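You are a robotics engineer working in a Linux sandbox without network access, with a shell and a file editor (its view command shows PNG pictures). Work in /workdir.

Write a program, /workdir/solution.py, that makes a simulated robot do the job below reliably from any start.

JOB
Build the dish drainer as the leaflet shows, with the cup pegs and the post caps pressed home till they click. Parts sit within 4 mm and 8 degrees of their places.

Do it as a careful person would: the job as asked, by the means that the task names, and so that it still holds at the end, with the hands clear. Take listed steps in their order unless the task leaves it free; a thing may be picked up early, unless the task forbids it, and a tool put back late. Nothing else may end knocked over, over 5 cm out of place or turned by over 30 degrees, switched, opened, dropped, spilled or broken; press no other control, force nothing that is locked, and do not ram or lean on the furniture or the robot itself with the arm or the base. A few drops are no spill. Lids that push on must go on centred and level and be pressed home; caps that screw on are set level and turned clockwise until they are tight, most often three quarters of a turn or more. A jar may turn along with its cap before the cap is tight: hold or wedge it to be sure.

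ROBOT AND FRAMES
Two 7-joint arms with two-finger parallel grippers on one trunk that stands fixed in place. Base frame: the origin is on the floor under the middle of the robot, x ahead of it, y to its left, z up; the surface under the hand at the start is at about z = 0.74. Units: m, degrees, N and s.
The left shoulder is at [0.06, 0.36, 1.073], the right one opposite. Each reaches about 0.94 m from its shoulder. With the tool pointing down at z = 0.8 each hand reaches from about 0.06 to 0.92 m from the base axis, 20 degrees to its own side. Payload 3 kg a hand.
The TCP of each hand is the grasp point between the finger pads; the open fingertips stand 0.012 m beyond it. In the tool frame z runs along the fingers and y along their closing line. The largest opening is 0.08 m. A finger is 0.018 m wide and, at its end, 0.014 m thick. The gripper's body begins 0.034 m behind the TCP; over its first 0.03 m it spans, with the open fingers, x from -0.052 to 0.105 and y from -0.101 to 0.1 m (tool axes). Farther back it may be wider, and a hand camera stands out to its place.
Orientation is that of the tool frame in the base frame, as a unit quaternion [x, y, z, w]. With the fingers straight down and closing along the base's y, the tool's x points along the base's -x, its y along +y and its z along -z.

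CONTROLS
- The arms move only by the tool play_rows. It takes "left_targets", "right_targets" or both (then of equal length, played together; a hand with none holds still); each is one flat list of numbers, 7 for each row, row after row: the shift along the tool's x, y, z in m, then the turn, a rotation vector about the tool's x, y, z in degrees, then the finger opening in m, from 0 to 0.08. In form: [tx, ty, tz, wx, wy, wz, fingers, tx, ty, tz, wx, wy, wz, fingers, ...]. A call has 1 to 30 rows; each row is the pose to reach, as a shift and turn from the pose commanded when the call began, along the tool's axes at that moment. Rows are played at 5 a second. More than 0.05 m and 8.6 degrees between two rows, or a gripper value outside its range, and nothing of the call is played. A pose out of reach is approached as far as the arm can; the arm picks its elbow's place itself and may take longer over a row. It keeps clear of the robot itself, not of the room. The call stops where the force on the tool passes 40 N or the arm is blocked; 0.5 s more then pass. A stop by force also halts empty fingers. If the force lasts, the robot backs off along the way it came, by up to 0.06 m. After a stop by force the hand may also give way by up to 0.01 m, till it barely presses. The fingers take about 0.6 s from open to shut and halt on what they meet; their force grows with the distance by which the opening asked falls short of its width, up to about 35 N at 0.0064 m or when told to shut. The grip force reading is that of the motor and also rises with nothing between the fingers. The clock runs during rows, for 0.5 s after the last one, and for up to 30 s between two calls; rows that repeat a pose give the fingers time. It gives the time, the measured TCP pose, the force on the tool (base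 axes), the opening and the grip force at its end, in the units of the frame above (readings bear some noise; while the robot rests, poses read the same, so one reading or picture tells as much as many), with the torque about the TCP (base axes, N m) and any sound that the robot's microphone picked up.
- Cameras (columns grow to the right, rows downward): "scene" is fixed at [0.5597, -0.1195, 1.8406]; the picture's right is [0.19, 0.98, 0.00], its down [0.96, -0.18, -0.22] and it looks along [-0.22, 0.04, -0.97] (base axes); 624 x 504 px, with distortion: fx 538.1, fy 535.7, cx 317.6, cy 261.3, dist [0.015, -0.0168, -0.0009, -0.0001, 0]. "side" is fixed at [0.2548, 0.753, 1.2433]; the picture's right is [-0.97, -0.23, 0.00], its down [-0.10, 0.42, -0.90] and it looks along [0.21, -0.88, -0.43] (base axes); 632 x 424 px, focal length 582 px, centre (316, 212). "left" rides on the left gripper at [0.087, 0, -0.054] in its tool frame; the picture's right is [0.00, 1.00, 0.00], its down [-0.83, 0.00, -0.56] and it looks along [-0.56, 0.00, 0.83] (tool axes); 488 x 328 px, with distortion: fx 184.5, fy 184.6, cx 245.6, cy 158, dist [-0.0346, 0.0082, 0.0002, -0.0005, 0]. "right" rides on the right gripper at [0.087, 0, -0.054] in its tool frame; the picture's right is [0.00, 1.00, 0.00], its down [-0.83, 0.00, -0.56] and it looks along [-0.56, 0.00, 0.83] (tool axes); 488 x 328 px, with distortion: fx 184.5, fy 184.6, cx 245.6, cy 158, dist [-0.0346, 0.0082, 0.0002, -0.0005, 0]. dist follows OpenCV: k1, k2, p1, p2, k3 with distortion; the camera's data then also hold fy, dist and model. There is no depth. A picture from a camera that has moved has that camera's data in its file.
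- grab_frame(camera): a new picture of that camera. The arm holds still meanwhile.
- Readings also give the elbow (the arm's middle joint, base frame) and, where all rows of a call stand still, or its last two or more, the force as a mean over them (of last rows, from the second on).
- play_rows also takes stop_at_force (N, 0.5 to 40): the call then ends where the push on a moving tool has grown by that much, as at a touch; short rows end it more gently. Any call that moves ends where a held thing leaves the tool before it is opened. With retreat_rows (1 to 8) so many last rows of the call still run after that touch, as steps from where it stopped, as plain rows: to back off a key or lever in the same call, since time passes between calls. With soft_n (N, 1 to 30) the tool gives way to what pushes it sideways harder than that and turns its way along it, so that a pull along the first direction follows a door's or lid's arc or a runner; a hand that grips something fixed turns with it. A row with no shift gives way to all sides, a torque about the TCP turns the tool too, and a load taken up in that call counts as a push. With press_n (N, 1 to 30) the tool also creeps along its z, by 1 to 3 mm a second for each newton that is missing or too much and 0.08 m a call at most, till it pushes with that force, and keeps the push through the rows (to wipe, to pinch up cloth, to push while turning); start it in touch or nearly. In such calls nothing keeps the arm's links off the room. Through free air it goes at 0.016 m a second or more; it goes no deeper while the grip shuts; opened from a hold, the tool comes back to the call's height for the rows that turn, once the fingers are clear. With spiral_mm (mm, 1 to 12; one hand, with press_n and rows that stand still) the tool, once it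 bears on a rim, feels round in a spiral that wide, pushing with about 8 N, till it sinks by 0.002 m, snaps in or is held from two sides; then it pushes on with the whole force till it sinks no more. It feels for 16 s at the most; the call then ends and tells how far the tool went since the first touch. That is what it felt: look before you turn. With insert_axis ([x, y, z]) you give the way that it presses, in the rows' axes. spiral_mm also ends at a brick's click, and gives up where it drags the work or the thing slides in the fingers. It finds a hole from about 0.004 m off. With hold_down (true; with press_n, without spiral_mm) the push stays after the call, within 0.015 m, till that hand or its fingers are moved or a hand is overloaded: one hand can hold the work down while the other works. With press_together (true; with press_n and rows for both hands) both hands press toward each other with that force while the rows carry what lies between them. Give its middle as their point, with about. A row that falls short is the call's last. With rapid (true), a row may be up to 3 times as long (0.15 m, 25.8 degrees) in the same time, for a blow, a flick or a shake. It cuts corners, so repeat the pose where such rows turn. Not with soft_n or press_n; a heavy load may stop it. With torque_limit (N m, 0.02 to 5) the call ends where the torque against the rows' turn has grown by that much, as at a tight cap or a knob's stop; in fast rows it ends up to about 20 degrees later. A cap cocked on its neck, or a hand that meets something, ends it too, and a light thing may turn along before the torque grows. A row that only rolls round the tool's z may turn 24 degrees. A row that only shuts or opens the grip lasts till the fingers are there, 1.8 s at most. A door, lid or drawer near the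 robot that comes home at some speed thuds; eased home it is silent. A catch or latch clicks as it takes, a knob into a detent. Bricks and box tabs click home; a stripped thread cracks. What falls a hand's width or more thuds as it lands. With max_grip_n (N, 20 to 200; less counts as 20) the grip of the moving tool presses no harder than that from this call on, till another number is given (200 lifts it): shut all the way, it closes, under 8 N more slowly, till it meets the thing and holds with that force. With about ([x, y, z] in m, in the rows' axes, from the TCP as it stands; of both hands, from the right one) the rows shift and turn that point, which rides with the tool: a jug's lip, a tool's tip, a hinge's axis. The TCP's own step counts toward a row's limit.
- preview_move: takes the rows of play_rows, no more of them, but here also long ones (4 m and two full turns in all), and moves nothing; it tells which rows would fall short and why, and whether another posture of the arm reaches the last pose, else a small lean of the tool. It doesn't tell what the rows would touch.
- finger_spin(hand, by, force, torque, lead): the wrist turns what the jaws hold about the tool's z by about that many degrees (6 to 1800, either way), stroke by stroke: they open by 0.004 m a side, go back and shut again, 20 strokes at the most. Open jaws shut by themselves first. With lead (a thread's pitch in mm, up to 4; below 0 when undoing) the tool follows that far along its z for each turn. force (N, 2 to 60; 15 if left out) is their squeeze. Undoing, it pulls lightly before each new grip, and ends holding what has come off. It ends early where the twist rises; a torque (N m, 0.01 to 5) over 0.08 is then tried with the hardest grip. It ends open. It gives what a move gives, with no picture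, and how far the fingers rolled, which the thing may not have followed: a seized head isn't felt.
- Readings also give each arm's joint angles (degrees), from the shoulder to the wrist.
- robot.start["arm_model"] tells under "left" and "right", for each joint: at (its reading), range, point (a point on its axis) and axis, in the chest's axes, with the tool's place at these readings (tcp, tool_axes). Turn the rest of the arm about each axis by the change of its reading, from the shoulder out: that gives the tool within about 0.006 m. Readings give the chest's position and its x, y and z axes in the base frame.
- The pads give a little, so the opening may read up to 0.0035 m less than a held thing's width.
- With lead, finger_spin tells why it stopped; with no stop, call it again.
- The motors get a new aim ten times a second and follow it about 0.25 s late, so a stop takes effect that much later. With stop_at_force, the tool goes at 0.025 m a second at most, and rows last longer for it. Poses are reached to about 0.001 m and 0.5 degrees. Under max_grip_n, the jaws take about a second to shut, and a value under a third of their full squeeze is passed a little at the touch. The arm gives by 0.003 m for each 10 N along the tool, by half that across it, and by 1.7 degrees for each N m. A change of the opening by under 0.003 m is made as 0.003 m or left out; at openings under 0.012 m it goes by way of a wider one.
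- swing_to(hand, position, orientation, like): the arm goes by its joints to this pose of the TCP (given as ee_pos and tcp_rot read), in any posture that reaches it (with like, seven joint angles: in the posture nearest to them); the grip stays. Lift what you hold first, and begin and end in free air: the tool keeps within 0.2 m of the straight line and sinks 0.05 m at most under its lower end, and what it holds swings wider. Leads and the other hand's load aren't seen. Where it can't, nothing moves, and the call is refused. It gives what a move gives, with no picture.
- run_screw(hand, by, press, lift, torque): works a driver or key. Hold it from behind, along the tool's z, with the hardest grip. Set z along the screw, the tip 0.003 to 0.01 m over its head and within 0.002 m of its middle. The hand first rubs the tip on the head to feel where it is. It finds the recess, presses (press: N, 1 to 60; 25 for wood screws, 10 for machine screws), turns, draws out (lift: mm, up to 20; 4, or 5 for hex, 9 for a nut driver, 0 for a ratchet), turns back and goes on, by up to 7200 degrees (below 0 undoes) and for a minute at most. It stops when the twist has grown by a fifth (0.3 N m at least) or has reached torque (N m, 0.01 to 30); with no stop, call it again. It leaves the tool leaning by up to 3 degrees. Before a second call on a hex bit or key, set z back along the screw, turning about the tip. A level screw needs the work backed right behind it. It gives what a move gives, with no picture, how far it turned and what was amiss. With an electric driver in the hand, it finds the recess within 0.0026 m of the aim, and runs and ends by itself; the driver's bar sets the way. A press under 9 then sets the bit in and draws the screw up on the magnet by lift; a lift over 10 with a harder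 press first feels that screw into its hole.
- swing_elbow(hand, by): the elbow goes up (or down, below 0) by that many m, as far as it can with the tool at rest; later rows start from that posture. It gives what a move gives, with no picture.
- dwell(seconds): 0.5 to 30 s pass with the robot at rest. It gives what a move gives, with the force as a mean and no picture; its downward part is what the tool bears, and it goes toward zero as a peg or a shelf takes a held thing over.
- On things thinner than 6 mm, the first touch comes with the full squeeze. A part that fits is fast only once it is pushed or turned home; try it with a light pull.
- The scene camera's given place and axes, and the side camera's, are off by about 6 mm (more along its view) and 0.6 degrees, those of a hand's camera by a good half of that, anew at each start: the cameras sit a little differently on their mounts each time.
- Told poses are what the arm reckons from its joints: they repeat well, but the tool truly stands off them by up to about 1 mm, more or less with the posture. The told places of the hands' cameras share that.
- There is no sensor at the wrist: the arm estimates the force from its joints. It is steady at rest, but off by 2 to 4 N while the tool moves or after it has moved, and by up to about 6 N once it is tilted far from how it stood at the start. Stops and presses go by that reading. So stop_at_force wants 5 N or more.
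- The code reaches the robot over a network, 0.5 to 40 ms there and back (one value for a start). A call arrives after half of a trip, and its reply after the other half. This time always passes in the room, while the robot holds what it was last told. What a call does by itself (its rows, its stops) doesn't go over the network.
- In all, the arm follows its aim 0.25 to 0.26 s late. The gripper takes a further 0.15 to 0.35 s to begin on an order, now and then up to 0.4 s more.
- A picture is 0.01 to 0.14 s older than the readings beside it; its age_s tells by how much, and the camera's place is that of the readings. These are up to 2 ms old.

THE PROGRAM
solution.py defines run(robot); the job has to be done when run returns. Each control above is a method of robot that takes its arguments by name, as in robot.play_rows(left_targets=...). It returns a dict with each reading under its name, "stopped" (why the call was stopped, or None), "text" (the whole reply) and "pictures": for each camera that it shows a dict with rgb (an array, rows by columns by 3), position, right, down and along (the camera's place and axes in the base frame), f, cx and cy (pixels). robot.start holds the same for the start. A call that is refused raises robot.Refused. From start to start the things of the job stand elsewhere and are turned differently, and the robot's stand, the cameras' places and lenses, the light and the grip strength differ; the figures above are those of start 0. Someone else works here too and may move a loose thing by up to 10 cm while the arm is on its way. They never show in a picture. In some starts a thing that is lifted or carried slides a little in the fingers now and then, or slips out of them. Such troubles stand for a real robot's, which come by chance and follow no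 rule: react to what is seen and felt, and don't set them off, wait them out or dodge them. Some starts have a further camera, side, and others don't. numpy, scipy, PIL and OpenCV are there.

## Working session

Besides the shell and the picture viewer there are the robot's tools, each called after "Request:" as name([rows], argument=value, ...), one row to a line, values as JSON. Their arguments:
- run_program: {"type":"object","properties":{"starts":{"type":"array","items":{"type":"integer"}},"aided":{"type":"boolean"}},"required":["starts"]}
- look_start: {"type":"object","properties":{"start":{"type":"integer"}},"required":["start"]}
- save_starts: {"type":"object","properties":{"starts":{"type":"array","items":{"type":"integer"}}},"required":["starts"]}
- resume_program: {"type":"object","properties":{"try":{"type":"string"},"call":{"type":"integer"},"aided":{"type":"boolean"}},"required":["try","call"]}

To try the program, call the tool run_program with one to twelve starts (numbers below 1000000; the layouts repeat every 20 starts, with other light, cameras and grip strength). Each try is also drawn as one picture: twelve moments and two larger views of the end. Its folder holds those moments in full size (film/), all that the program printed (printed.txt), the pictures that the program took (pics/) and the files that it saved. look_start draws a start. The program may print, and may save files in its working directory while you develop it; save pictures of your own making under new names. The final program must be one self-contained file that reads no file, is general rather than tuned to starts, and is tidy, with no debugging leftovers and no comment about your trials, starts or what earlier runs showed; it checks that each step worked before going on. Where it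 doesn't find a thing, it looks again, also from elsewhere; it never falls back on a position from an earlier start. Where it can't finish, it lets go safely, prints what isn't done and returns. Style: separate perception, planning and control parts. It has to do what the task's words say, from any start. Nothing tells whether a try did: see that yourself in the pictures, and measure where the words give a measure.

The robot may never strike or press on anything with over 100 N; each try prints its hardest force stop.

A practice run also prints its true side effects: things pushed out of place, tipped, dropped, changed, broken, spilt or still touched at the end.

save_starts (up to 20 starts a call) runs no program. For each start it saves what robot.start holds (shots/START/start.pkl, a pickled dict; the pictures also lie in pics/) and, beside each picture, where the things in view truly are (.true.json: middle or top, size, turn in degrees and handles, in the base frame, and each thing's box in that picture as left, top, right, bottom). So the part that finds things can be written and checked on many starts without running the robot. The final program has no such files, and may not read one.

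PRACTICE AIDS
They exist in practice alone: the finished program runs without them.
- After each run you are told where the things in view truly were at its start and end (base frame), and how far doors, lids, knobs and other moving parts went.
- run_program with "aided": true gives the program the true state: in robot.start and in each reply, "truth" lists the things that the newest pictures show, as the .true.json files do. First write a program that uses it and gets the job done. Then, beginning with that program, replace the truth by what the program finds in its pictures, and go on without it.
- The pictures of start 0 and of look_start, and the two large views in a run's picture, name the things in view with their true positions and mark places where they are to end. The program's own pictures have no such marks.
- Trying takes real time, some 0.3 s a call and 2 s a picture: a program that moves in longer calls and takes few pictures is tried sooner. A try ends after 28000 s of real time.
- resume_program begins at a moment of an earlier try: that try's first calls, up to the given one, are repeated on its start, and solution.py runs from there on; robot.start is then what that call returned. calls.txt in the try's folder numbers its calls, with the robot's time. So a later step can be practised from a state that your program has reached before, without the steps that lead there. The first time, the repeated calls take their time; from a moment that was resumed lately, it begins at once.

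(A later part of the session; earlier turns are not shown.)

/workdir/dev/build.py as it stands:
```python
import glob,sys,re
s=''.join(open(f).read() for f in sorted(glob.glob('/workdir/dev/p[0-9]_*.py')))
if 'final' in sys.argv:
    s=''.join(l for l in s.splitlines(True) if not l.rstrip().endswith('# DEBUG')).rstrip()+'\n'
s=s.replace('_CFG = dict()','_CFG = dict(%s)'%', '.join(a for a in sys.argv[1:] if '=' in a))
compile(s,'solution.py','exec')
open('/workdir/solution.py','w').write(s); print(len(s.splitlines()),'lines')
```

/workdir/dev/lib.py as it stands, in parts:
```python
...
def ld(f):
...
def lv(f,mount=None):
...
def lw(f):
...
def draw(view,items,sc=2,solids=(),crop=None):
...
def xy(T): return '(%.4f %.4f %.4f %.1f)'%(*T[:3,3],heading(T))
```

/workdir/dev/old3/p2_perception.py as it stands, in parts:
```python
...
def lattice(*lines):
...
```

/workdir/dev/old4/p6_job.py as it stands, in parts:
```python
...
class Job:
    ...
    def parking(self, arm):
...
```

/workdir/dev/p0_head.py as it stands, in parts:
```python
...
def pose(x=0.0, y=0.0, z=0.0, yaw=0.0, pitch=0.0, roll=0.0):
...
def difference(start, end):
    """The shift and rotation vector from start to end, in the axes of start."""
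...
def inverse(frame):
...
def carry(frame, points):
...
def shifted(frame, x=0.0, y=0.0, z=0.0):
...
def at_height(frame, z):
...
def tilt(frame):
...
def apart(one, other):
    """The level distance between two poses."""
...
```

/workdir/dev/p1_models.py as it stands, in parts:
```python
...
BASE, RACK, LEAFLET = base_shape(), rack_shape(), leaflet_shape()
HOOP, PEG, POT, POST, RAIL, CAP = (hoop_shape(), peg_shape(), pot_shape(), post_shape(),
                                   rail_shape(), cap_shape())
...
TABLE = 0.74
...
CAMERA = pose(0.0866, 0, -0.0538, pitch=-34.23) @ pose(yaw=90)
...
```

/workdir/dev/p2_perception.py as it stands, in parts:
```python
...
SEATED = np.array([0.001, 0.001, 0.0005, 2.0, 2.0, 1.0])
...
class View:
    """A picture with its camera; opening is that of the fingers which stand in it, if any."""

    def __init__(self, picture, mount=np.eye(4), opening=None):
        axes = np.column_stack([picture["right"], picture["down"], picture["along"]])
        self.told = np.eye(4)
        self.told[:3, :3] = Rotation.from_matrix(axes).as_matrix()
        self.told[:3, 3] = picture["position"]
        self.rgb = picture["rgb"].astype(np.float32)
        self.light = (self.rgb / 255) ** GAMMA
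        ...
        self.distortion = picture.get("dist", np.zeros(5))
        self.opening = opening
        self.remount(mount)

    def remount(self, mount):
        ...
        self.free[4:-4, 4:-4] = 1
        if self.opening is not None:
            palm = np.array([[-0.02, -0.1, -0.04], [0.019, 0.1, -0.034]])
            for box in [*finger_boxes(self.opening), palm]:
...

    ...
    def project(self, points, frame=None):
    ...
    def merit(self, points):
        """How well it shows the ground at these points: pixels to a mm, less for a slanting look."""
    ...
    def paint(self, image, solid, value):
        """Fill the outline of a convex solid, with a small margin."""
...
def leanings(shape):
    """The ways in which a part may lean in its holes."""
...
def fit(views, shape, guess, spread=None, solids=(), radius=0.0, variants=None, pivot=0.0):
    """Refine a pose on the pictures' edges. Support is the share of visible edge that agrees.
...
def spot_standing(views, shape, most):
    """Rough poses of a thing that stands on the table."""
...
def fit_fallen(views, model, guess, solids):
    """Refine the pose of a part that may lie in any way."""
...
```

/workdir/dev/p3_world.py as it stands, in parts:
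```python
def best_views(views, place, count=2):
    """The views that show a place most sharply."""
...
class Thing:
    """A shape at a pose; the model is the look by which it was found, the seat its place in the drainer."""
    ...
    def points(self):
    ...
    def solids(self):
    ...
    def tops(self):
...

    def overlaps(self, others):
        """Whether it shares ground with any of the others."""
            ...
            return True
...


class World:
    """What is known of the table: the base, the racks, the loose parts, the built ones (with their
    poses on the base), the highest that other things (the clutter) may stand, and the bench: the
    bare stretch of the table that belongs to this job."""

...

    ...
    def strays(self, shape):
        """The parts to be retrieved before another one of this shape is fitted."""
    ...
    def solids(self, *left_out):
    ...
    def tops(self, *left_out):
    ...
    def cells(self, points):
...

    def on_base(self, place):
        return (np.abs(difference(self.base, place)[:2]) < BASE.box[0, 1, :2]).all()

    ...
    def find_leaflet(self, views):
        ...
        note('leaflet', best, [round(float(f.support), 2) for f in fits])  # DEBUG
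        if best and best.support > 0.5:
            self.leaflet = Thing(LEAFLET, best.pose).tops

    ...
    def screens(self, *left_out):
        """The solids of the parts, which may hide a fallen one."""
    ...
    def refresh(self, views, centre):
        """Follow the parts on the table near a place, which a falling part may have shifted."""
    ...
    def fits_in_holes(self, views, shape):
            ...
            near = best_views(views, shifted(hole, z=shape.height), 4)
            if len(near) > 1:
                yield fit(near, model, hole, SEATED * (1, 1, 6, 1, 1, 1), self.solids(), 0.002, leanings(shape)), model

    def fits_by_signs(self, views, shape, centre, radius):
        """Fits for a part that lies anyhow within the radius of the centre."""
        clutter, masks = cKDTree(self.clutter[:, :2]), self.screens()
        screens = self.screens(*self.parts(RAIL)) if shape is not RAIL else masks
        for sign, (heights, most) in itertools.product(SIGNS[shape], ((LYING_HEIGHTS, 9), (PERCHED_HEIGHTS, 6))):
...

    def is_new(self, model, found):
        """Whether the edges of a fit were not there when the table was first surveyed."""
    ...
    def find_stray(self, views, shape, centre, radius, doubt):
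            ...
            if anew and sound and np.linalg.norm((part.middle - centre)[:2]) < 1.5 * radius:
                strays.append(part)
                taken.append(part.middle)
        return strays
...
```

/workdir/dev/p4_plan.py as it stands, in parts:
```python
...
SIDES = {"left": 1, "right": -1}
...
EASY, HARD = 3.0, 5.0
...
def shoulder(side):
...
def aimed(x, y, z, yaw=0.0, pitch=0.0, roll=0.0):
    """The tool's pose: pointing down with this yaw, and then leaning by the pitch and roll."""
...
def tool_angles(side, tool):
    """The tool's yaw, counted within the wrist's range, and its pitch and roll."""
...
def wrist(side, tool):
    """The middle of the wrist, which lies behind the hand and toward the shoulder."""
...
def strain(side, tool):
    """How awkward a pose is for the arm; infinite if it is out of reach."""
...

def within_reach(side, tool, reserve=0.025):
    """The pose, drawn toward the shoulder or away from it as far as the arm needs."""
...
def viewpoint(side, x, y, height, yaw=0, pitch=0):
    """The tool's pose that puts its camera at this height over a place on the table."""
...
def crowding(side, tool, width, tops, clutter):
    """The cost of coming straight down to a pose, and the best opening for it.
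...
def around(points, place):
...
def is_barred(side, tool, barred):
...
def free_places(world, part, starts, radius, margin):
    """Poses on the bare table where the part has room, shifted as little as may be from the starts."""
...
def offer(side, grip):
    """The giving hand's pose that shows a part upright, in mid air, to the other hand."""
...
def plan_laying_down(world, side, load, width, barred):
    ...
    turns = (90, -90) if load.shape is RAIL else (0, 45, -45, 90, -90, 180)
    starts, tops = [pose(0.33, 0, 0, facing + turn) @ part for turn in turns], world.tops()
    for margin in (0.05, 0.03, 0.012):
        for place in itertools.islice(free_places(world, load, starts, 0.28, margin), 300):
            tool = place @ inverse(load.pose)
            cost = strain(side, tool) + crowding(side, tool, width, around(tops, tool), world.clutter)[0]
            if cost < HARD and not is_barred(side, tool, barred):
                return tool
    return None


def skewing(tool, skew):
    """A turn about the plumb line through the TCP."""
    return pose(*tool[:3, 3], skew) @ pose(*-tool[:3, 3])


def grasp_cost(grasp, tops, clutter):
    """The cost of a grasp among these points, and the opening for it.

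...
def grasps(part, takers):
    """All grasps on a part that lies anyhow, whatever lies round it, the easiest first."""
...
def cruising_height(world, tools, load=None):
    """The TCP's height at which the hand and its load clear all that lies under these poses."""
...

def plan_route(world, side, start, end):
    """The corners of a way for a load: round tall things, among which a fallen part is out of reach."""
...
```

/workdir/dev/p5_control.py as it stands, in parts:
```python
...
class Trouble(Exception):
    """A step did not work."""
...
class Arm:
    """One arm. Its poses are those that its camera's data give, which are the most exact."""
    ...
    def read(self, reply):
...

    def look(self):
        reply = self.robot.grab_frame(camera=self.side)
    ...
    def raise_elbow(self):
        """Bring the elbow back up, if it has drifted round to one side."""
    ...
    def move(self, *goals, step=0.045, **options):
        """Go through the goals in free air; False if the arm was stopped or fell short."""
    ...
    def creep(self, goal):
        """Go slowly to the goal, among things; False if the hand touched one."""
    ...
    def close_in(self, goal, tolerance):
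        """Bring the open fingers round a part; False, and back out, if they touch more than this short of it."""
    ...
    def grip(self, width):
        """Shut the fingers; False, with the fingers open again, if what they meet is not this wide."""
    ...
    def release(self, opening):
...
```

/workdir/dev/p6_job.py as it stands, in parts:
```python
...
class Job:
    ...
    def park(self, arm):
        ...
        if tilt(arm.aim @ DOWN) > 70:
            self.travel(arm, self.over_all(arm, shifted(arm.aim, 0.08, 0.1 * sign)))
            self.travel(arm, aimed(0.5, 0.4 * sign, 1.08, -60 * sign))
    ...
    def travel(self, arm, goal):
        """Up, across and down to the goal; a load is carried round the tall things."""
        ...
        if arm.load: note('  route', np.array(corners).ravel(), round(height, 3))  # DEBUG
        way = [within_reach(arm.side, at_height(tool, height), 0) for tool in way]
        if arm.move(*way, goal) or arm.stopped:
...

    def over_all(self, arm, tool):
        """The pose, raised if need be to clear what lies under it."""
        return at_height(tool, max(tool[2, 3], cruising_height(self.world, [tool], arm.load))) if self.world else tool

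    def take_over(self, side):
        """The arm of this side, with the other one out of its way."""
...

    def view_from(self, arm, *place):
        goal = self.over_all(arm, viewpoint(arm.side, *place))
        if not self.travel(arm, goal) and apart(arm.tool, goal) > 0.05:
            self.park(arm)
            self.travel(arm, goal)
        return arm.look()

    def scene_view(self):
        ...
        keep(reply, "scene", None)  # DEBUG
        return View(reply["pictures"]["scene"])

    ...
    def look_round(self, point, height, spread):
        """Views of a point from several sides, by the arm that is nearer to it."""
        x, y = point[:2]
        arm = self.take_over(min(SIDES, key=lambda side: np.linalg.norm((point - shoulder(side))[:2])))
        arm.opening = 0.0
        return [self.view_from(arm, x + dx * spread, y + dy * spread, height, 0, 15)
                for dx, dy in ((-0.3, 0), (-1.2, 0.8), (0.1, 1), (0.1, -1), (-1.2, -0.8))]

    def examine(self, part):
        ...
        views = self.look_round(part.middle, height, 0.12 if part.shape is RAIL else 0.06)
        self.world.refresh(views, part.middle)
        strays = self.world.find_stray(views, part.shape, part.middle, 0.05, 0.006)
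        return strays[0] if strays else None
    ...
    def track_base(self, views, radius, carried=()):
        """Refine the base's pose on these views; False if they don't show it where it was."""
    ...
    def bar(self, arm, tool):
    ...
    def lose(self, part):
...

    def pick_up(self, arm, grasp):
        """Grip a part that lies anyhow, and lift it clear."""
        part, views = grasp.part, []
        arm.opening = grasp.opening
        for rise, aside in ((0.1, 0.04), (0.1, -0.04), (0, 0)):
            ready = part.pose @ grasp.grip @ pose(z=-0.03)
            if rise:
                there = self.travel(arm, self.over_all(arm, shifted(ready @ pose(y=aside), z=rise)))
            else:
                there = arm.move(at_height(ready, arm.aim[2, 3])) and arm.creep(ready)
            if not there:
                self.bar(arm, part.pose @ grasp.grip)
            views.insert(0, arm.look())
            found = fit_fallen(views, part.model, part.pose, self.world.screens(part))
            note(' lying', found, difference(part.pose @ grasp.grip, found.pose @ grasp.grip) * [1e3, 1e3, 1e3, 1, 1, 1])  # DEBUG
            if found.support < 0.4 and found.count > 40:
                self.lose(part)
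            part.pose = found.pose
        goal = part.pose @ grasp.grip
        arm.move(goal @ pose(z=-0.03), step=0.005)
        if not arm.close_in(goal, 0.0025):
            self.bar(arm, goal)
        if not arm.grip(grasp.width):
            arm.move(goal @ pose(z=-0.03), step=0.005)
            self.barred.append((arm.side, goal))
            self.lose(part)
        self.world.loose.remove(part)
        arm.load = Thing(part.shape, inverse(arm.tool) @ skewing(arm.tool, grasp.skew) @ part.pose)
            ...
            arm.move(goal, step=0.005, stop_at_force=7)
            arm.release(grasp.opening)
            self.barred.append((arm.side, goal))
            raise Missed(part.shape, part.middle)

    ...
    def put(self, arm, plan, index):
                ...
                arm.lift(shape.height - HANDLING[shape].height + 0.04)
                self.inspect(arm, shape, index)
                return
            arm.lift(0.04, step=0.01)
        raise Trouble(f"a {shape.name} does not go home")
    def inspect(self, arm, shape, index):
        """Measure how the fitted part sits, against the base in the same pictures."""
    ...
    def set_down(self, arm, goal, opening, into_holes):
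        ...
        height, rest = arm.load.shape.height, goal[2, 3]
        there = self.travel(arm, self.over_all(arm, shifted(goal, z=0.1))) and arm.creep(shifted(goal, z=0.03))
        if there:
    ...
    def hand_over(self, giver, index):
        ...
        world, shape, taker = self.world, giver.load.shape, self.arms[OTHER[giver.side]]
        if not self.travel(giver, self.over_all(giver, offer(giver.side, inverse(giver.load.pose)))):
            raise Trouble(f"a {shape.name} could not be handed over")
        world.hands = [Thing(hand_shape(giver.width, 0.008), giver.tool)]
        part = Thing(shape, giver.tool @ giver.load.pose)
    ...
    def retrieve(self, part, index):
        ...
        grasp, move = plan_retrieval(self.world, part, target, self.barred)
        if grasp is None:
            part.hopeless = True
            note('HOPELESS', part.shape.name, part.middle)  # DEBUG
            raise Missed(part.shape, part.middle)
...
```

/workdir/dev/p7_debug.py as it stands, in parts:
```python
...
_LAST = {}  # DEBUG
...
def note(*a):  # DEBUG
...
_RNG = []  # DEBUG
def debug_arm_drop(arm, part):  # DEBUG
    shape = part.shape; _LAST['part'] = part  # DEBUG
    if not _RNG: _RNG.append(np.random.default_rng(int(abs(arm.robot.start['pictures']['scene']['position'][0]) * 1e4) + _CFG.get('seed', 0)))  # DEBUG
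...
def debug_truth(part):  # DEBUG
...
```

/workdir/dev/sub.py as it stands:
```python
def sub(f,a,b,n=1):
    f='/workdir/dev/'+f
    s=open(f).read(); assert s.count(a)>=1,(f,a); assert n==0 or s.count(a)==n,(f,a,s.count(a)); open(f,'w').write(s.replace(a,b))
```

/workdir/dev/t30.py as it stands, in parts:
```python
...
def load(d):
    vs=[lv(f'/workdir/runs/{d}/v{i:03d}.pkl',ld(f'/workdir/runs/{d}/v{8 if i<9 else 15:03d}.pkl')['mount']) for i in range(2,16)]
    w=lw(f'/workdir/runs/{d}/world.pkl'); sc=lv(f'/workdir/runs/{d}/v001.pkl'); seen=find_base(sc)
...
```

View /workdir/pics/a.png

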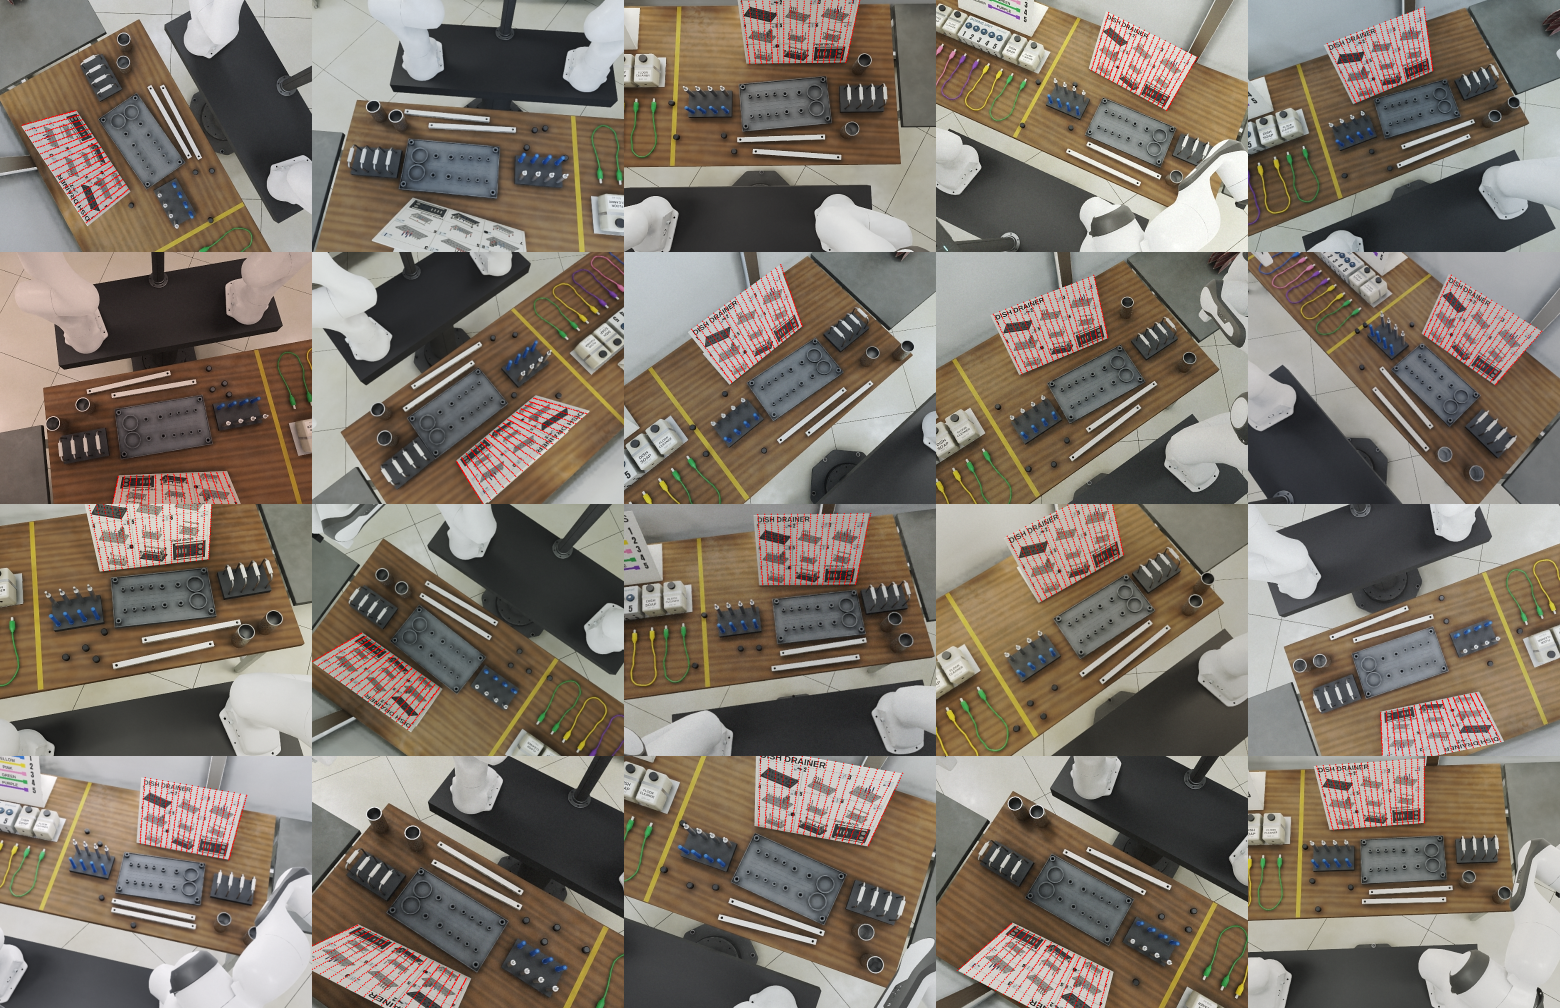

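```bash
cd /workdir/dev; cat > e4.py <<'E'
from sub import sub
sub('p3_world.py','best.support > 0.5:\n            self.leaflet','best.support > 0.4:\n            self.leaflet')
sub('p3_world.py','''        clutter, masks = cKDTree(self.clutter[:, :2]), self.screens()
''','''        others = np.r_[self.clutter, self.leaflet]
        clutter, masks = cKDTree(others[others[:, 2] > TABLE + 0.035, :2]), self.screens()
''')
sub('p3_world.py','''            if len(near) > 1:
                yield fit(near, model, hole, SEATED * (1, 1, 6, 1, 1, 1), self.solids(), 0.002, leanings(shape)), model
''','''            if len(near) > 1:
                found = fit(near, model, hole, SEATED * (1, 1, 6, 1, 1, 1), self.solids(), 0.002, leanings(shape))
                if found.support > 0.72 or not self.on_base(hole) or self.is_new(model, found):
                    yield found, model
''')
sub('p3_world.py','''                strays.append(part)
''','''                part.rest_on_table()
                strays.append(part)
''')
sub('p3_world.py','''    def overlaps(self, others):''','''    def rest_on_table(self):
        """Raise it, if it has been measured to lie below the table's top."""
        self.pose = shifted(self.pose, z=max(TABLE - self.points[:, 2].min(), 0))

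    def overlaps(self, others):''')
sub('p3_world.py','''    def on_base(self, place):
        return (np.abs(difference(self.base, place)[:2]) < BASE.box[0, 1, :2]).all()''','''    def on_base(self, place, margin=0.0):
        return (np.abs(difference(self.base, place)[:2]) < BASE.box[0, 1, :2] + margin).all()''')
sub('p3_world.py','''    """What is known of the table: the base, the racks, the loose parts, the built ones (with their
    poses on the base), the highest that other things (the clutter) may stand, and the bench: the
    bare stretch of the table that belongs to this job."""''','''    """What is known of the table: the base, the racks, the leaflet, the loose parts, the built ones (with
    their poses on the base), the highest that other things (the clutter) may stand, and the bench: the
    bare stretch of the table that belongs to this job."""''')

# planning
sub('p4_plan.py','''def within_reach(side, tool, reserve=0.025):''','''def within_reach(side, tool, reserve=0.03):''')
sub('p4_plan.py','''def plan_route(world, side, start, end):''','''def over_all(world, tool, load=None):
    """The pose, raised if need be to clear what lies under it."""
    return at_height(tool, max(tool[2, 3], cruising_height(world, [tool], load))) if world else tool


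def plan_views(world, side, point, height, spread):
    """Poses that show a point from several sides; the hand keeps back from what would force it up."""
    tools = []
    for x, y in point[:2] + spread * np.array([(-0.3, 0), (-1.2, 0.8), (0.1, 1), (0.1, -1), (-1.2, -0.8)]):
        choices = {back: over_all(world, viewpoint(side, x - back, y, height, 0, 15 - 200 * back))
                   for back in (0, 0.05, 0.1)}
        tools.append(choices[min(choices, key=lambda back: (choices[back] @ CAMERA)[2, 3] + 0.7 * back)])
    return tools


def plan_route(world, side, start, end):''')
sub('p4_plan.py','''    starts, tops = [pose(0.33, 0, 0, facing + turn) @ part for turn in turns], world.tops()
    for margin in (0.05, 0.03, 0.012):
        for place in itertools.islice(free_places(world, load, starts, 0.28, margin), 300):
            tool = place @ inverse(load.pose)
            cost = strain(side, tool) + crowding(side, tool, width, around(tops, tool), world.clutter)[0]
            if cost < HARD and not is_barred(side, tool, barred):
                return tool
    return None
''','''    starts, tops = [pose(0.33, 0, 0, facing + turn) @ part for turn in turns], world.tops()
    lying = grasps(Thing(load.shape, part), SIDES) if tilt(part) > 60 else []
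    retakes = [grasp for grasp in lying if grasp.handed and not grasp.skew][:6]

    def easy_to_retake(place):
        near, laid = around(tops, place), Thing(load.shape, shifted(place, z=0.002))
        return any(strain(grasp.side, place @ grasp.grip) < EASY
                   and grasp_cost(grasp._replace(part=laid), near, world.clutter)[0] < EASY for grasp in retakes)

    for margin, choosy in ((0.05, retakes), (0.03, retakes), (0.03, False), (0.012, False)):
        for place in itertools.islice(free_places(world, load, starts, 0.28, margin), 300):
            tool = place @ inverse(load.pose)
            cost = strain(side, tool) + crowding(side, tool, width, around(tops, tool), world.clutter)[0]
            if cost < HARD and not is_barred(side, tool, barred) and (not choosy or easy_to_retake(place)):
                return tool
    return None
''')

# job
import re
s=open('p6_job.py').read()
s=s.replace('''    def over_all(self, arm, tool):
        """The pose, raised if need be to clear what lies under it."""
        return at_height(tool, max(tool[2, 3], cruising_height(self.world, [tool], arm.load))) if self.world else tool

''','''    def hover(self, arm, goal):
        """Travel to the goal, or to as far over it as the things under it ask."""
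        return self.travel(arm, over_all(self.world, goal, arm.load))

''')
open('p6_job.py','w').write(s)
sub('p6_job.py','self.travel(arm, self.over_all(arm, shifted(arm.aim, 0.08, 0.1 * sign)))','self.hover(arm, shifted(arm.aim, 0.08, 0.1 * sign))')
sub('p6_job.py','at_height(tool, height), 0) for tool','at_height(tool, height), 0.012) for tool')
sub('p6_job.py','''    def view_from(self, arm, *place):
        goal = self.over_all(arm, viewpoint(arm.side, *place))
        if not''','''    def view_from(self, arm, *place):
        return self.view_at(arm, over_all(self.world, viewpoint(arm.side, *place)))

    def view_at(self, arm, tool):
        goal = within_reach(arm.side, tool)
        if not''')
sub('p6_job.py','''        x, y = point[:2]
        arm = self.take_over(min(SIDES, key=lambda side: np.linalg.norm((point - shoulder(side))[:2])))
        arm.opening = 0.0
        return [self.view_from(arm, x + dx * spread, y + dy * spread, height, 0, 15)
                for dx, dy in ((-0.3, 0), (-1.2, 0.8), (0.1, 1), (0.1, -1), (-1.2, -0.8))]
''','''        arm = self.take_over(min(SIDES, key=lambda side: np.linalg.norm((point - shoulder(side))[:2])))
        arm.opening = 0.0
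        return [self.view_at(arm, tool) for tool in plan_views(self.world, arm.side, point, height, spread)]
''')
sub('p6_job.py','''        self.world.refresh(views, part.middle)
        strays''','''        if self.world.on_base(pose(*part.middle), 0.03):
            self.track_base(views, 0.015, part.solids)
        self.world.refresh(views, part.middle)
        strays''')
sub('p6_job.py','''        part, views = grasp.part, []
        arm.opening = grasp.opening
        for rise, aside in ((0.1, 0.04), (0.1, -0.04), (0, 0)):
            ready = part.pose @ grasp.grip @ pose(z=-0.03)
            if rise:
                there = self.travel(arm, self.over_all(arm, shifted(ready @ pose(y=aside), z=rise)))
            else:
                there = arm.move(at_height(ready, arm.aim[2, 3])) and arm.creep(ready)
            if not there:
                self.bar(arm, part.pose @ grasp.grip)
            views.insert(0, arm.look())
            found = fit_fallen(views, part.model, part.pose, self.world.screens(part))
            note(' lying', found, difference(part.pose @ grasp.grip, found.pose @ grasp.grip) * [1e3, 1e3, 1e3, 1, 1, 1])  # DEBUG
            if found.support < 0.4 and found.count > 40:
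                self.lose(part)
            part.pose = found.pose
        goal = part.pose @ grasp.grip
        arm.move(goal @ pose(z=-0.03), step=0.005)
        if not arm.close_in(goal, 0.0025):
            self.bar(arm, goal)
        if not arm.grip(grasp.width):
            arm.move(goal @ pose(z=-0.03), step=0.005)
            self.barred.append((arm.side, goal))
            self.lose(part)
''','''        part, views = grasp.part, []

        def ready(rise=0.0, aside=0.0):
            return shifted(part.pose @ grasp.grip @ pose(0, aside, -0.03), z=rise)

        arm.opening = grasp.opening
        self.barred.append((arm.side, part.pose @ grasp.grip))
        for aside in (0.04, -0.04):
            self.hover(arm, ready(0.1, aside))
            views.append(arm.look())
        self.refit(part, views)
        if not (self.hover(arm, ready(0.1)) and arm.creep(ready())):
            raise Trouble("the hand did not get to its place")
        self.refit(part, [arm.look()] + views)
        goal = part.pose @ grasp.grip
        arm.move(ready(), step=0.005)
        if not (arm.close_in(goal, 0.0025) and arm.grip(grasp.width)):
            arm.move(ready(), step=0.005)
            self.lose(part)
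''')
sub('p6_job.py','''            arm.release(grasp.opening)
            self.barred.append((arm.side, goal))
''','''            arm.release(grasp.opening)
''')
sub('p6_job.py','''    def pick_up(self, arm, grasp):
        """Grip a part that lies anyhow, and lift it clear."""''','''    def refit(self, part, views):
        found = fit_fallen(views, part.model, part.pose, self.world.screens(part))
        note(' lying', found, (found.pose - part.pose)[:3, 3] * 1e3, debug_truth(Thing(part.shape, found.pose)))  # DEBUG
        if found.support < 0.4 and found.count > 40:
            self.lose(part)
        part.pose = found.pose
        part.rest_on_table()

    def pick_up(self, arm, grasp):
        """Grip a part that lies anyhow, and lift it clear; should that fail, another grasp is tried next."""''')
sub('p6_job.py','self.travel(arm, self.over_all(arm, shifted(goal, z=0.1))) and','self.hover(arm, shifted(goal, z=0.1)) and')
sub('p6_job.py','''        if not self.travel(giver, self.over_all(giver, offer(giver.side, inverse(giver.load.pose)))):
            raise Trouble(f"a {shape.name} could not be handed over")
''','''        goal = offer(giver.side, inverse(giver.load.pose))
        self.hover(giver, aimed(0.38, 0.08 * SIDES[giver.side], goal[2, 3], tool_angles(giver.side, goal)[0]))
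        giver.raise_elbow()
        if not self.hover(giver, goal):
            raise Trouble(f"a {shape.name} could not be handed over")
        note('OFFER', giver.side, np.round(giver.joints))  # DEBUG
''')
sub('p6_job.py','''        if grasp is None:
            part.hopeless = True
''','''        if grasp is None and self.barred:
            self.barred.clear()
            return
        if grasp is None:
            part.hopeless = True
''')
sub('p6_job.py','''                self.inspect(arm, shape, index)
''','''                self.inspect(arm, shape, index)
                self.barred.clear()
''')
sub('p7_debug.py',"""    _LAST['part'] = part""" if 0 else "def debug_arm_drop(arm, part):","def debug_arm_drop(arm, part):")
E
python3 e4.py; grep -n "over_all" p6_job.py; python3 build.py; cat t24.py | head -60
```

```text
50:        return self.travel(arm, over_all(self.world, goal, arm.load))
61:        return self.view_at(arm, over_all(self.world, viewpoint(arm.side, *place)))
2372 lines
from lib import *
import time
note=lambda *a:None
for d in sorted([x for a in sys.argv[1:] for x in glob.glob('/workdir/runs/'+a)]):
    try: w=lw(d+'/world.pkl')
    except Exception: continue
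    if len(w.loose)<20: print(d,len(w.loose))
    old=[lv(f'{d}/v{i:03d}.pkl',ld(f'{d}/v{8 if i<9 else 15:03d}.pkl')['mount']) for i in range(2,16)]
    t0=time.time(); racks=[r.pose for r in w.racks]; loose=w.loose
    w2=World(w.base); pass
    e=0
    w.survey(old); s=''
    for k in range(6):
        m=plan_clearing(w)
        if not m: break
        s+=' %s %s->%s'%(m[0].part.shape.name[5:],np.round(m[0].part.pose[:2,3],3),np.round(m[1][:2,3],3)); w=w.changed([m[0].part],[Thing(m[0].part.shape,m[1])])
    cs=[]
    for sh in ORDER:
        c=[]
        for i in range(len(ON_BASE[sh])):
            p=plan_move(w,w.parts(sh),w.slot(sh,i)); c.append(p.cost if p else np.inf)
            if p: w.loose.remove(p.part)
            w.built[sh,i]=ON_BASE[sh][i]
        cs.append('%.0f'%max(c))
    print(d[-11:],e,s,cs,'%.0fs'%(time.time()-t0),flush=True)
```

```bash
cd /workdir/dev; (timeout 570 python3 t24.py 024_* 023_start9 023_start8 023_start19 023_start18 > o1.txt 2>&1 &  timeout 570 python3 t24.py 023_start17 023_start15 023_start13 022_start6 022_start3 022_start10 015_start16 013_start1 012_start5 012_start11 > o2.txt 2>&1; wait); cat o1.txt o2.txt
```

```text
000 leaflet (0.7784 -0.0382 0.7400 7.3)|0.79,404 [0.79 0.68 0.56]
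023_start18 0  rail [ 0.469 -0.012]->[ 0.454 -0.012] ['3', '2', '0', '2', '4', '3'] 10s
000 leaflet (0.6849 -0.2051 0.7400 -9.7)|0.70,367 [0.7 0.25 0.33]
023_start19 0  rail [ 0.302 -0.155]->[ 0.297 -0.155] rail [ 0.352 -0.274]->[ 0.342 -0.254] ['4', '2', '0', '2', '3', '2'] 8s
000 leaflet (0.7650 -0.0291 0.7400 1.5)|0.72,407 [0.72 0.4]
/023_start8 0  ['4', '1', '0', '2', '2', '6'] 12s
000 leaflet (0.6776 -0.1621 0.7400 0.0)|0.82,434 [0.82 0.24 0.29]
/023_start9 0  rail [ 0.338 -0.159]->[ 0.328 -0.159] rail [ 0.391 -0.24 ]->[ 0.371 -0.24 ] cap [ 0.619 -0.025]->[0.679 0.115] ['3', '2', '1', '2', '3', '2'] 43s
000 leaflet (0.6872 -0.1026 0.7400 -8.3)|0.67,406 [0.67 0.26 0.28]
/024_start0 0  ['9', '1', '3', '2', '4', '3'] 14s
000 leaflet (0.6549 -0.0955 0.7400 3.0)|0.62,421 [0.62 0.29 0.5]
024_start12 0  rail [ 0.356 -0.203]->[ 0.351 -0.203] ['4', '2', '3', '2', '3', '4'] 16s
/workdir/runs/024_start14 19
000 leaflet (0.6818 -0.1743 0.7400 -6.3)|0.82,429 [0.82 0.4 0.58]
000 cutlery pot (0.3173 -0.5963 0.7400 -0.0)|0.78,301
024_start14 0  rail [ 0.352 -0.293]->[ 0.337 -0.233] ['3', '2', '0', '2', '5', '4'] 14s
000 leaflet (0.6825 -0.2049 0.7400 0.1)|0.61,406 [0.61 0.24 0.17]
/024_start2 0  rail [ 0.355 -0.14 ]->[ 0.345 -0.14 ] ['3', '1', '0', '2', '4', '1'] 9s
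000 leaflet (0.6843 -0.1047 0.7400 -11.4)|0.68,410 [0.68 0.22 0.39]
/024_start4 0  ['3', '1', '2', '2', '4', '1'] 11s
000 leaflet (0.6651 -0.1374 0.7400 4.9)|0.77,403 [0.77 0.28 0.22]
/024_start7 0  rail [ 0.353 -0.11 ]->[ 0.268 -0.11 ] ['3', '1', '0', '2', '2', '5'] 14s
000 leaflet (0.7012 -0.0884 0.7400 2.8)|0.70,422 [0.7 0.53 0.25]
012_start11 0  rail [ 0.355 -0.198]->[ 0.34  -0.198] rail [ 0.399 -0.228]->[ 0.384 -0.228] ['3', '2', '0', '2', '3', '4'] 17s
000 leaflet (0.6875 -0.1220 0.7400 4.6)|0.79,421 [0.79 0.44 0.23]
/012_start5 0  rail [ 0.298 -0.054]->[ 0.293 -0.054] rail [ 0.357 -0.128]->[ 0.342 -0.128] ['3', '2', '4', '2', '4', '2'] 12s
000 leaflet (0.6765 -0.2770 0.7400 9.0)|0.80,366 [0.8 0.43 0.22]
/013_start1 0  rail [ 0.352 -0.26 ]->[ 0.347 -0.2  ] ['4', '2', '0', '2', '5', '2'] 10s
000 leaflet (0.6656 -0.2024 0.7400 7.0)|0.70,397 [0.7 0.57 0.61]
015_start16 0  ['9', '2', '6', '2', '4', '2'] 9s
000 leaflet (0.7096 -0.2226 0.7400 0.7)|0.72,429 [0.72 0.23 0.26]
022_start10 0  rail [ 0.364 -0.17 ]->[ 0.354 -0.19 ] rail [ 0.403 -0.16 ]->[ 0.398 -0.16 ] ['3', '1', '0', '2', '4', '2'] 8s
000 leaflet (0.7385 -0.0173 0.7400 -9.1)|0.83,372 [0.83 0.22 0.19]
/022_start3 0  rail [ 0.39  -0.055]->[ 0.38  -0.055] ['3', '1', '0', '2', '3', '6'] 11s
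000 leaflet (0.6813 -0.1477 0.7400 -3.0)|0.84,401 [0.84 0.65 0.28]
/022_start6 0  rail [ 0.347 -0.086]->[ 0.337 -0.086] ['9', '1', '4', '2', '4', '3'] 9s
000 leaflet (0.6384 -0.1101 0.7400 -7.4)|0.83,405 [0.83 0.53 0.43]
023_start13 0  rail [ 0.284 -0.087]->[ 0.279 -0.087] rail [ 0.346 -0.129]->[ 0.326 -0.129] ['3', '1', '4', '2', '3', '5'] 13s
000 leaflet (0.6384 -0.2858 0.7400 0.1)|0.69,441 [0.69 0.29 0.34]
023_start15 0  ['6', '2', '0', '2', '5', '2'] 10s
000 leaflet (0.6536 -0.1565 0.7400 -3.0)|0.77,394 [0.77 0.67 0.52]
023_start17 0  rail [ 0.359 -0.24 ]->[ 0.354 -0.22 ] cap [0.412 0.064]->[0.392 0.084] ['4', '2', '4', '2', '4', '1'] 18s
```

```bash
cd /workdir/dev; head -30 ../runs/024_start14/log.txt | cut -c1-140; python3 - <<'E'
from lib import *
d='/workdir/runs/024_start14'
w=lw(d+'/world.pkl')
print([(p.shape.name,xy(p.pose)) for p in w.loose if p.shape is POT])
im=np.dstack([w.table*100+w.bench*100]*3).astype(np.uint8); im[w.cells(w.clutter)]=(0,0,255); im[w.cells(w.tops())]=(255,0,0); im[w.cells(np.array([[.3173,-.5963,0]]))]=(0,255,0)
cv2.imwrite('/workdir/pics/a.png',cv2.resize(im[::-1,::-1],None,fx=5,fy=5,interpolation=cv2.INTER_NEAREST))
E
```

```text
000    elbow left 0.062 [-10 -20 -33 135 -12 62 -35]
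000    elbow right -0.052 [-15 -19 -28 135 -10 62 -37]
001    elbow left 0.062 [-10 -20 -33 135 -12 62 -35]
006 calibrated left [-0.01 -0 0.01 -0.19 0.22 -0.2] (0.4882 -0.2717 0.7411 0.1)
008    elbow left 0.044 [-19 -19 -25 135 -9 62 -38]
008    elbow right -0.052 [-15 -19 -28 135 -10 62 -37]
013 calibrated right [0 0 0 0.21 0.21 -0] (0.4886 -0.2712 0.7404 -0.2)
015 rack (0.5155 -0.5699 0.7400 180.0)|0.80,1531 [0.58 0.59 0.8 0.8 0.31 0.33 0.44 0.42 0.3 0.3 0.3 0.3]
015 rack (0.5012 0.0498 0.7400 0.1)|0.83,1718 [0.83 0.57 0.39 0.4 0.28 0.25 0.62 0.4 0.27 0.24 0.28 0.29]
015 cutlery pot (0.3574 -0.5173 0.7400 -0.0)|0.88,330
015 side rail (0.3517 -0.2926 0.7400 -1.1)|0.94,242
015 side rail (0.2868 -0.2235 0.7400 -0.9)|0.83,436
015 post cap (0.3127 0.1900 0.7400 -0.0)|0.97,138
015 post cap (0.3935 -0.0164 0.7400 0.0)|0.93,138
015 post cap (0.5960 0.0587 0.7400 -0.0)|0.88,138
015 post cap (0.5345 0.2233 0.7400 0.0)|0.82,138
015    elbow right -0.016 [-35 -17 -10 136 -3 61 -43]
015    elbow left 0.044 [-19 -19 -25 135 -9 62 -38]
017    elbow left 0.03 [-26 -18 -17 136 -6 61 -40]
017    elbow right -0.016 [-35 -17 -10 136 -3 61 -43]
019    elbow right -0.007 [-40 -16 -4 135 -1 62 -44]
019    elbow left 0.03 [-26 -18 -17 136 -6 61 -40]
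021    elbow left 0.034 [-24 -17 -20 135 -7 62 -40]
021    elbow right -0.007 [-40 -16 -4 135 -1 62 -44]
023 ASIDE side rail 0 right (0.3517 -0.2926 0.7400 -1.1) (0.3367 -0.2326 0.7400 -0.2) [2.0 t0 o33] [1.3 t0 o33]
023    elbow right 0.002 [-17 -2 15 117 0 75 -1]
025  high (0.3528 -0.2931 0.7402 -1.4)|0.99,290 [-0 -0]
026  low (0.3526 -0.2955 0.7402 -1.4)|1.00,93 (0.3527 -0.2930 0.7401 -1.4)|1.00,384 [-0 0]
026  grip 0.0187 [-0.8 -0.5 1]
027   route [0.35 -0.29 0.34 -0.23] 0.857
[('cutlery pot', '(0.3574 -0.5173 0.7400 -0.0)')]
```

View /workdir/pics/a.png

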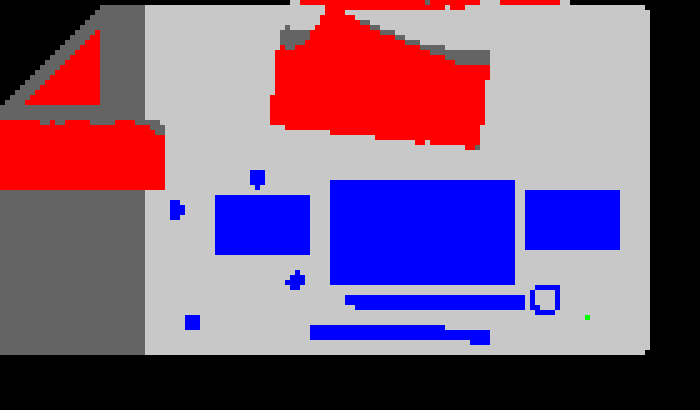

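```bash
cd /workdir/dev; cat > t33.py <<'E'
from t30 import *
import lib
d='024_start14'
w0,vs=load(d); vs+= [lv(f'/workdir/runs/{d}/v{i:03d}.pkl') for i in range(16,24)]
P=pose(.3173,-.5963,TABLE)
for n in (14,15,19,23):
    views=vs[:n]
    gs=spot_standing(views,POT,60)
    k=[i for i,g in enumerate(gs) if apart(g,P)<.01]
    near=best_views(views,shifted(P,z=.1))
    print(n,k,len(gs),[views.index(v) for v in near],[(round(f.support,2),f.count,xy(f.pose)) for f in [fit(near,POT,gs[i],None,w0.solids(),.006) for i in k]])
ims=[]
for v in vs:
    x,y=v.project(carry(P,[0,0,.05])).astype(int)
    if 0<x<v.size[0] and 0<y<v.size[1]:
        x,y=np.clip((x,y),(50,50),v.size-50); im=draw(v,[(POT,P)],3,(),(x-50,x+50,y-50,y+50)).copy(); cv2.putText(im,'%d %.2f'%(vs.index(v),v.merit(carry(P,[0,0,.1]))),(3,14),0,.5,(0,255,255),1); ims.append(im)
while len(ims)%5: ims.append(ims[0]*0)
cv2.imwrite('/workdir/pics/a.png',np.vstack([np.hstack(ims[i:i+5]) for i in range(0,len(ims),5)]))
E
python3 t33.py
```

```text
14 [1] 2 [12, 7] [(np.float64(0.78), 301, '(0.3173 -0.5963 0.7400 -0.0)')]
15 [1] 3 [12, 14] [(np.float64(0.41), 331, '(0.3174 -0.5960 0.7400 0.0)')]
19 [1] 2 [12, 14] [(np.float64(0.41), 331, '(0.3174 -0.5961 0.7400 0.0)')]
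23 [1] 2 [12, 14] [(np.float64(0.41), 331, '(0.3174 -0.5960 0.7400 0.0)')]
```

View /workdir/pics/a.png

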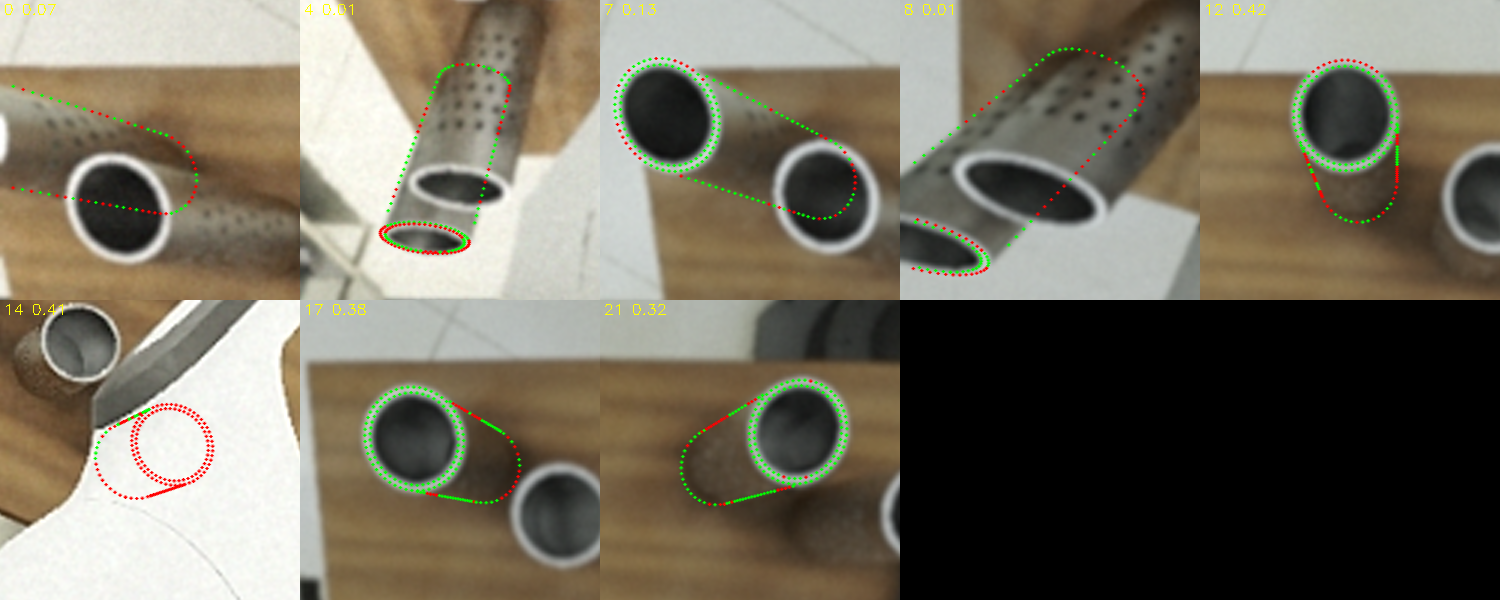

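```bash
cd /workdir/dev; cat > e4.py <<'E'
from sub import sub
sub('p2_perception.py','''    """A picture with its camera; opening is that of the fingers which stand in it, if any."""

    def __init__(self, picture, mount=np.eye(4), opening=None):''','''    """A picture with its camera. Its own fingers, at this opening, and the links of the arms hide some of it."""

    def __init__(self, picture, mount=np.eye(4), opening=None, links=()):''')
sub('p2_perception.py','''        self.opening = opening
''','''        self.opening, self.links = opening, links
''')
sub('p2_perception.py','''        if self.opening is not None:
''','''        for link in self.links:
            self.paint(self.free, link, 0)
        if self.opening is not None:
''')
sub('p5_control.py','''    def look(self):''','''    def links(self):
        """Solids that enclose the arm as it stands."""
        joints = [shoulder(self.side), self.elbow, wrist(self.side, self.tool), self.tool[:3, 3]]
        cube = lattice(*[(-0.07, 0.07)] * 3)
        return [np.r_[start + cube, end + cube] for start, end in zip(joints, joints[1:])]

    def look(self):''')
sub('p6_job.py','''        return View(reply["pictures"]["scene"])''','''        return View(reply["pictures"]["scene"], links=[link for arm in self.arms.values() for link in arm.links()])''')
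E
python3 e4.py; cat > t34.py <<'E'
from lib import *
ims=[]
class A: pass
for d in ('024_start14','022_start10','012_start11','023_start19','024_start4','023_start18'):
    links=[]
    for side in SIDES:
        a=A(); a.side=side; a.tool=parking(side); a.elbow=shoulder(side)+[.03 if side=='left' else -.03,.05*SIDES[side]*(1 if side=='left' else -.3),.32]; links+=Arm.links(a)
    v=View(ld(f'/workdir/runs/{d}/v001.pkl'),links=links); im=v.rgb[:,:,::-1].copy(); im[v.free==0]*=(1,.6,1); ims.append(cv2.resize(im.astype(np.uint8),None,fx=.7,fy=.7))
cv2.imwrite('/workdir/pics/a.png',np.vstack([np.hstack(ims[:3]),np.hstack(ims[3:])]))
E
python3 t34.py; python3 build.py hoop=0.3 peg=0.3 pot=0.4 post=0.3 rail=0.3 cap=0.3 most=3 far=1.2 seed=2
```

```text
2380 lines
```

View /workdir/pics/a.png

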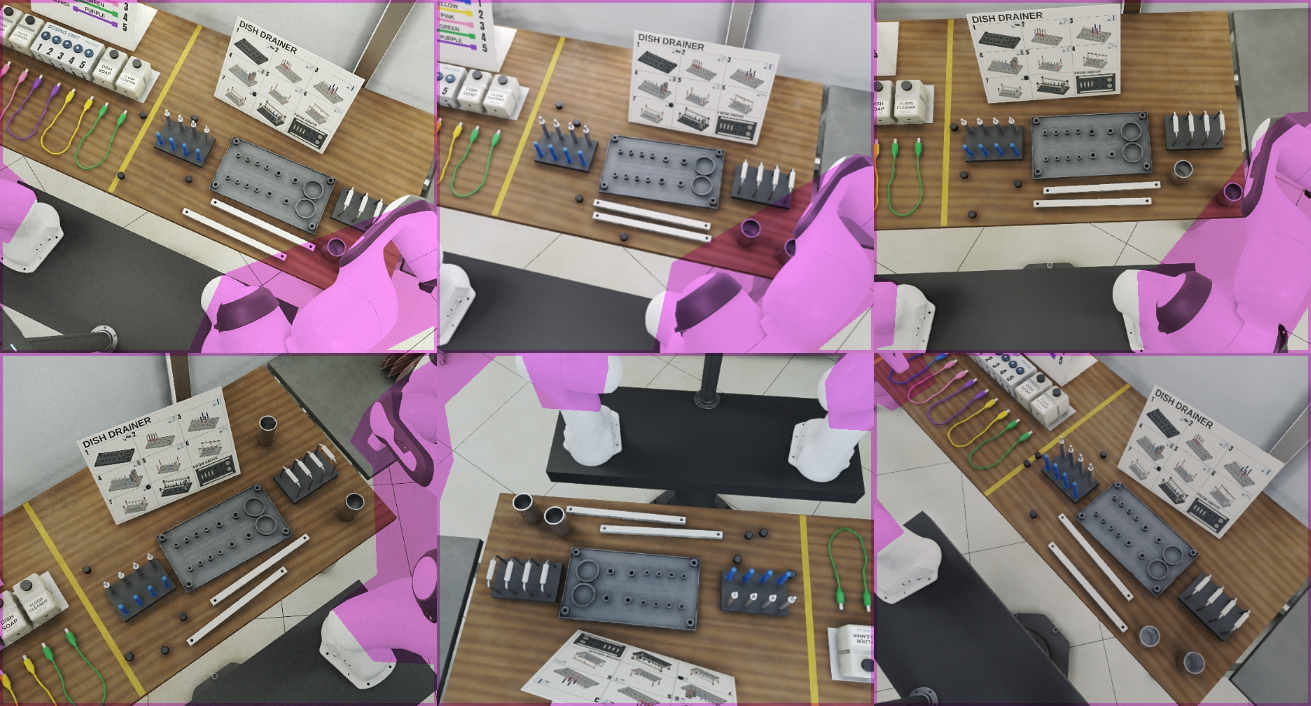

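```bash
cd /workdir/dev; python3 build.py hoop=0.3 pot=0.5 rail=0.5 most=4 far=1.0 seed=2
```

```text
2380 lines
```

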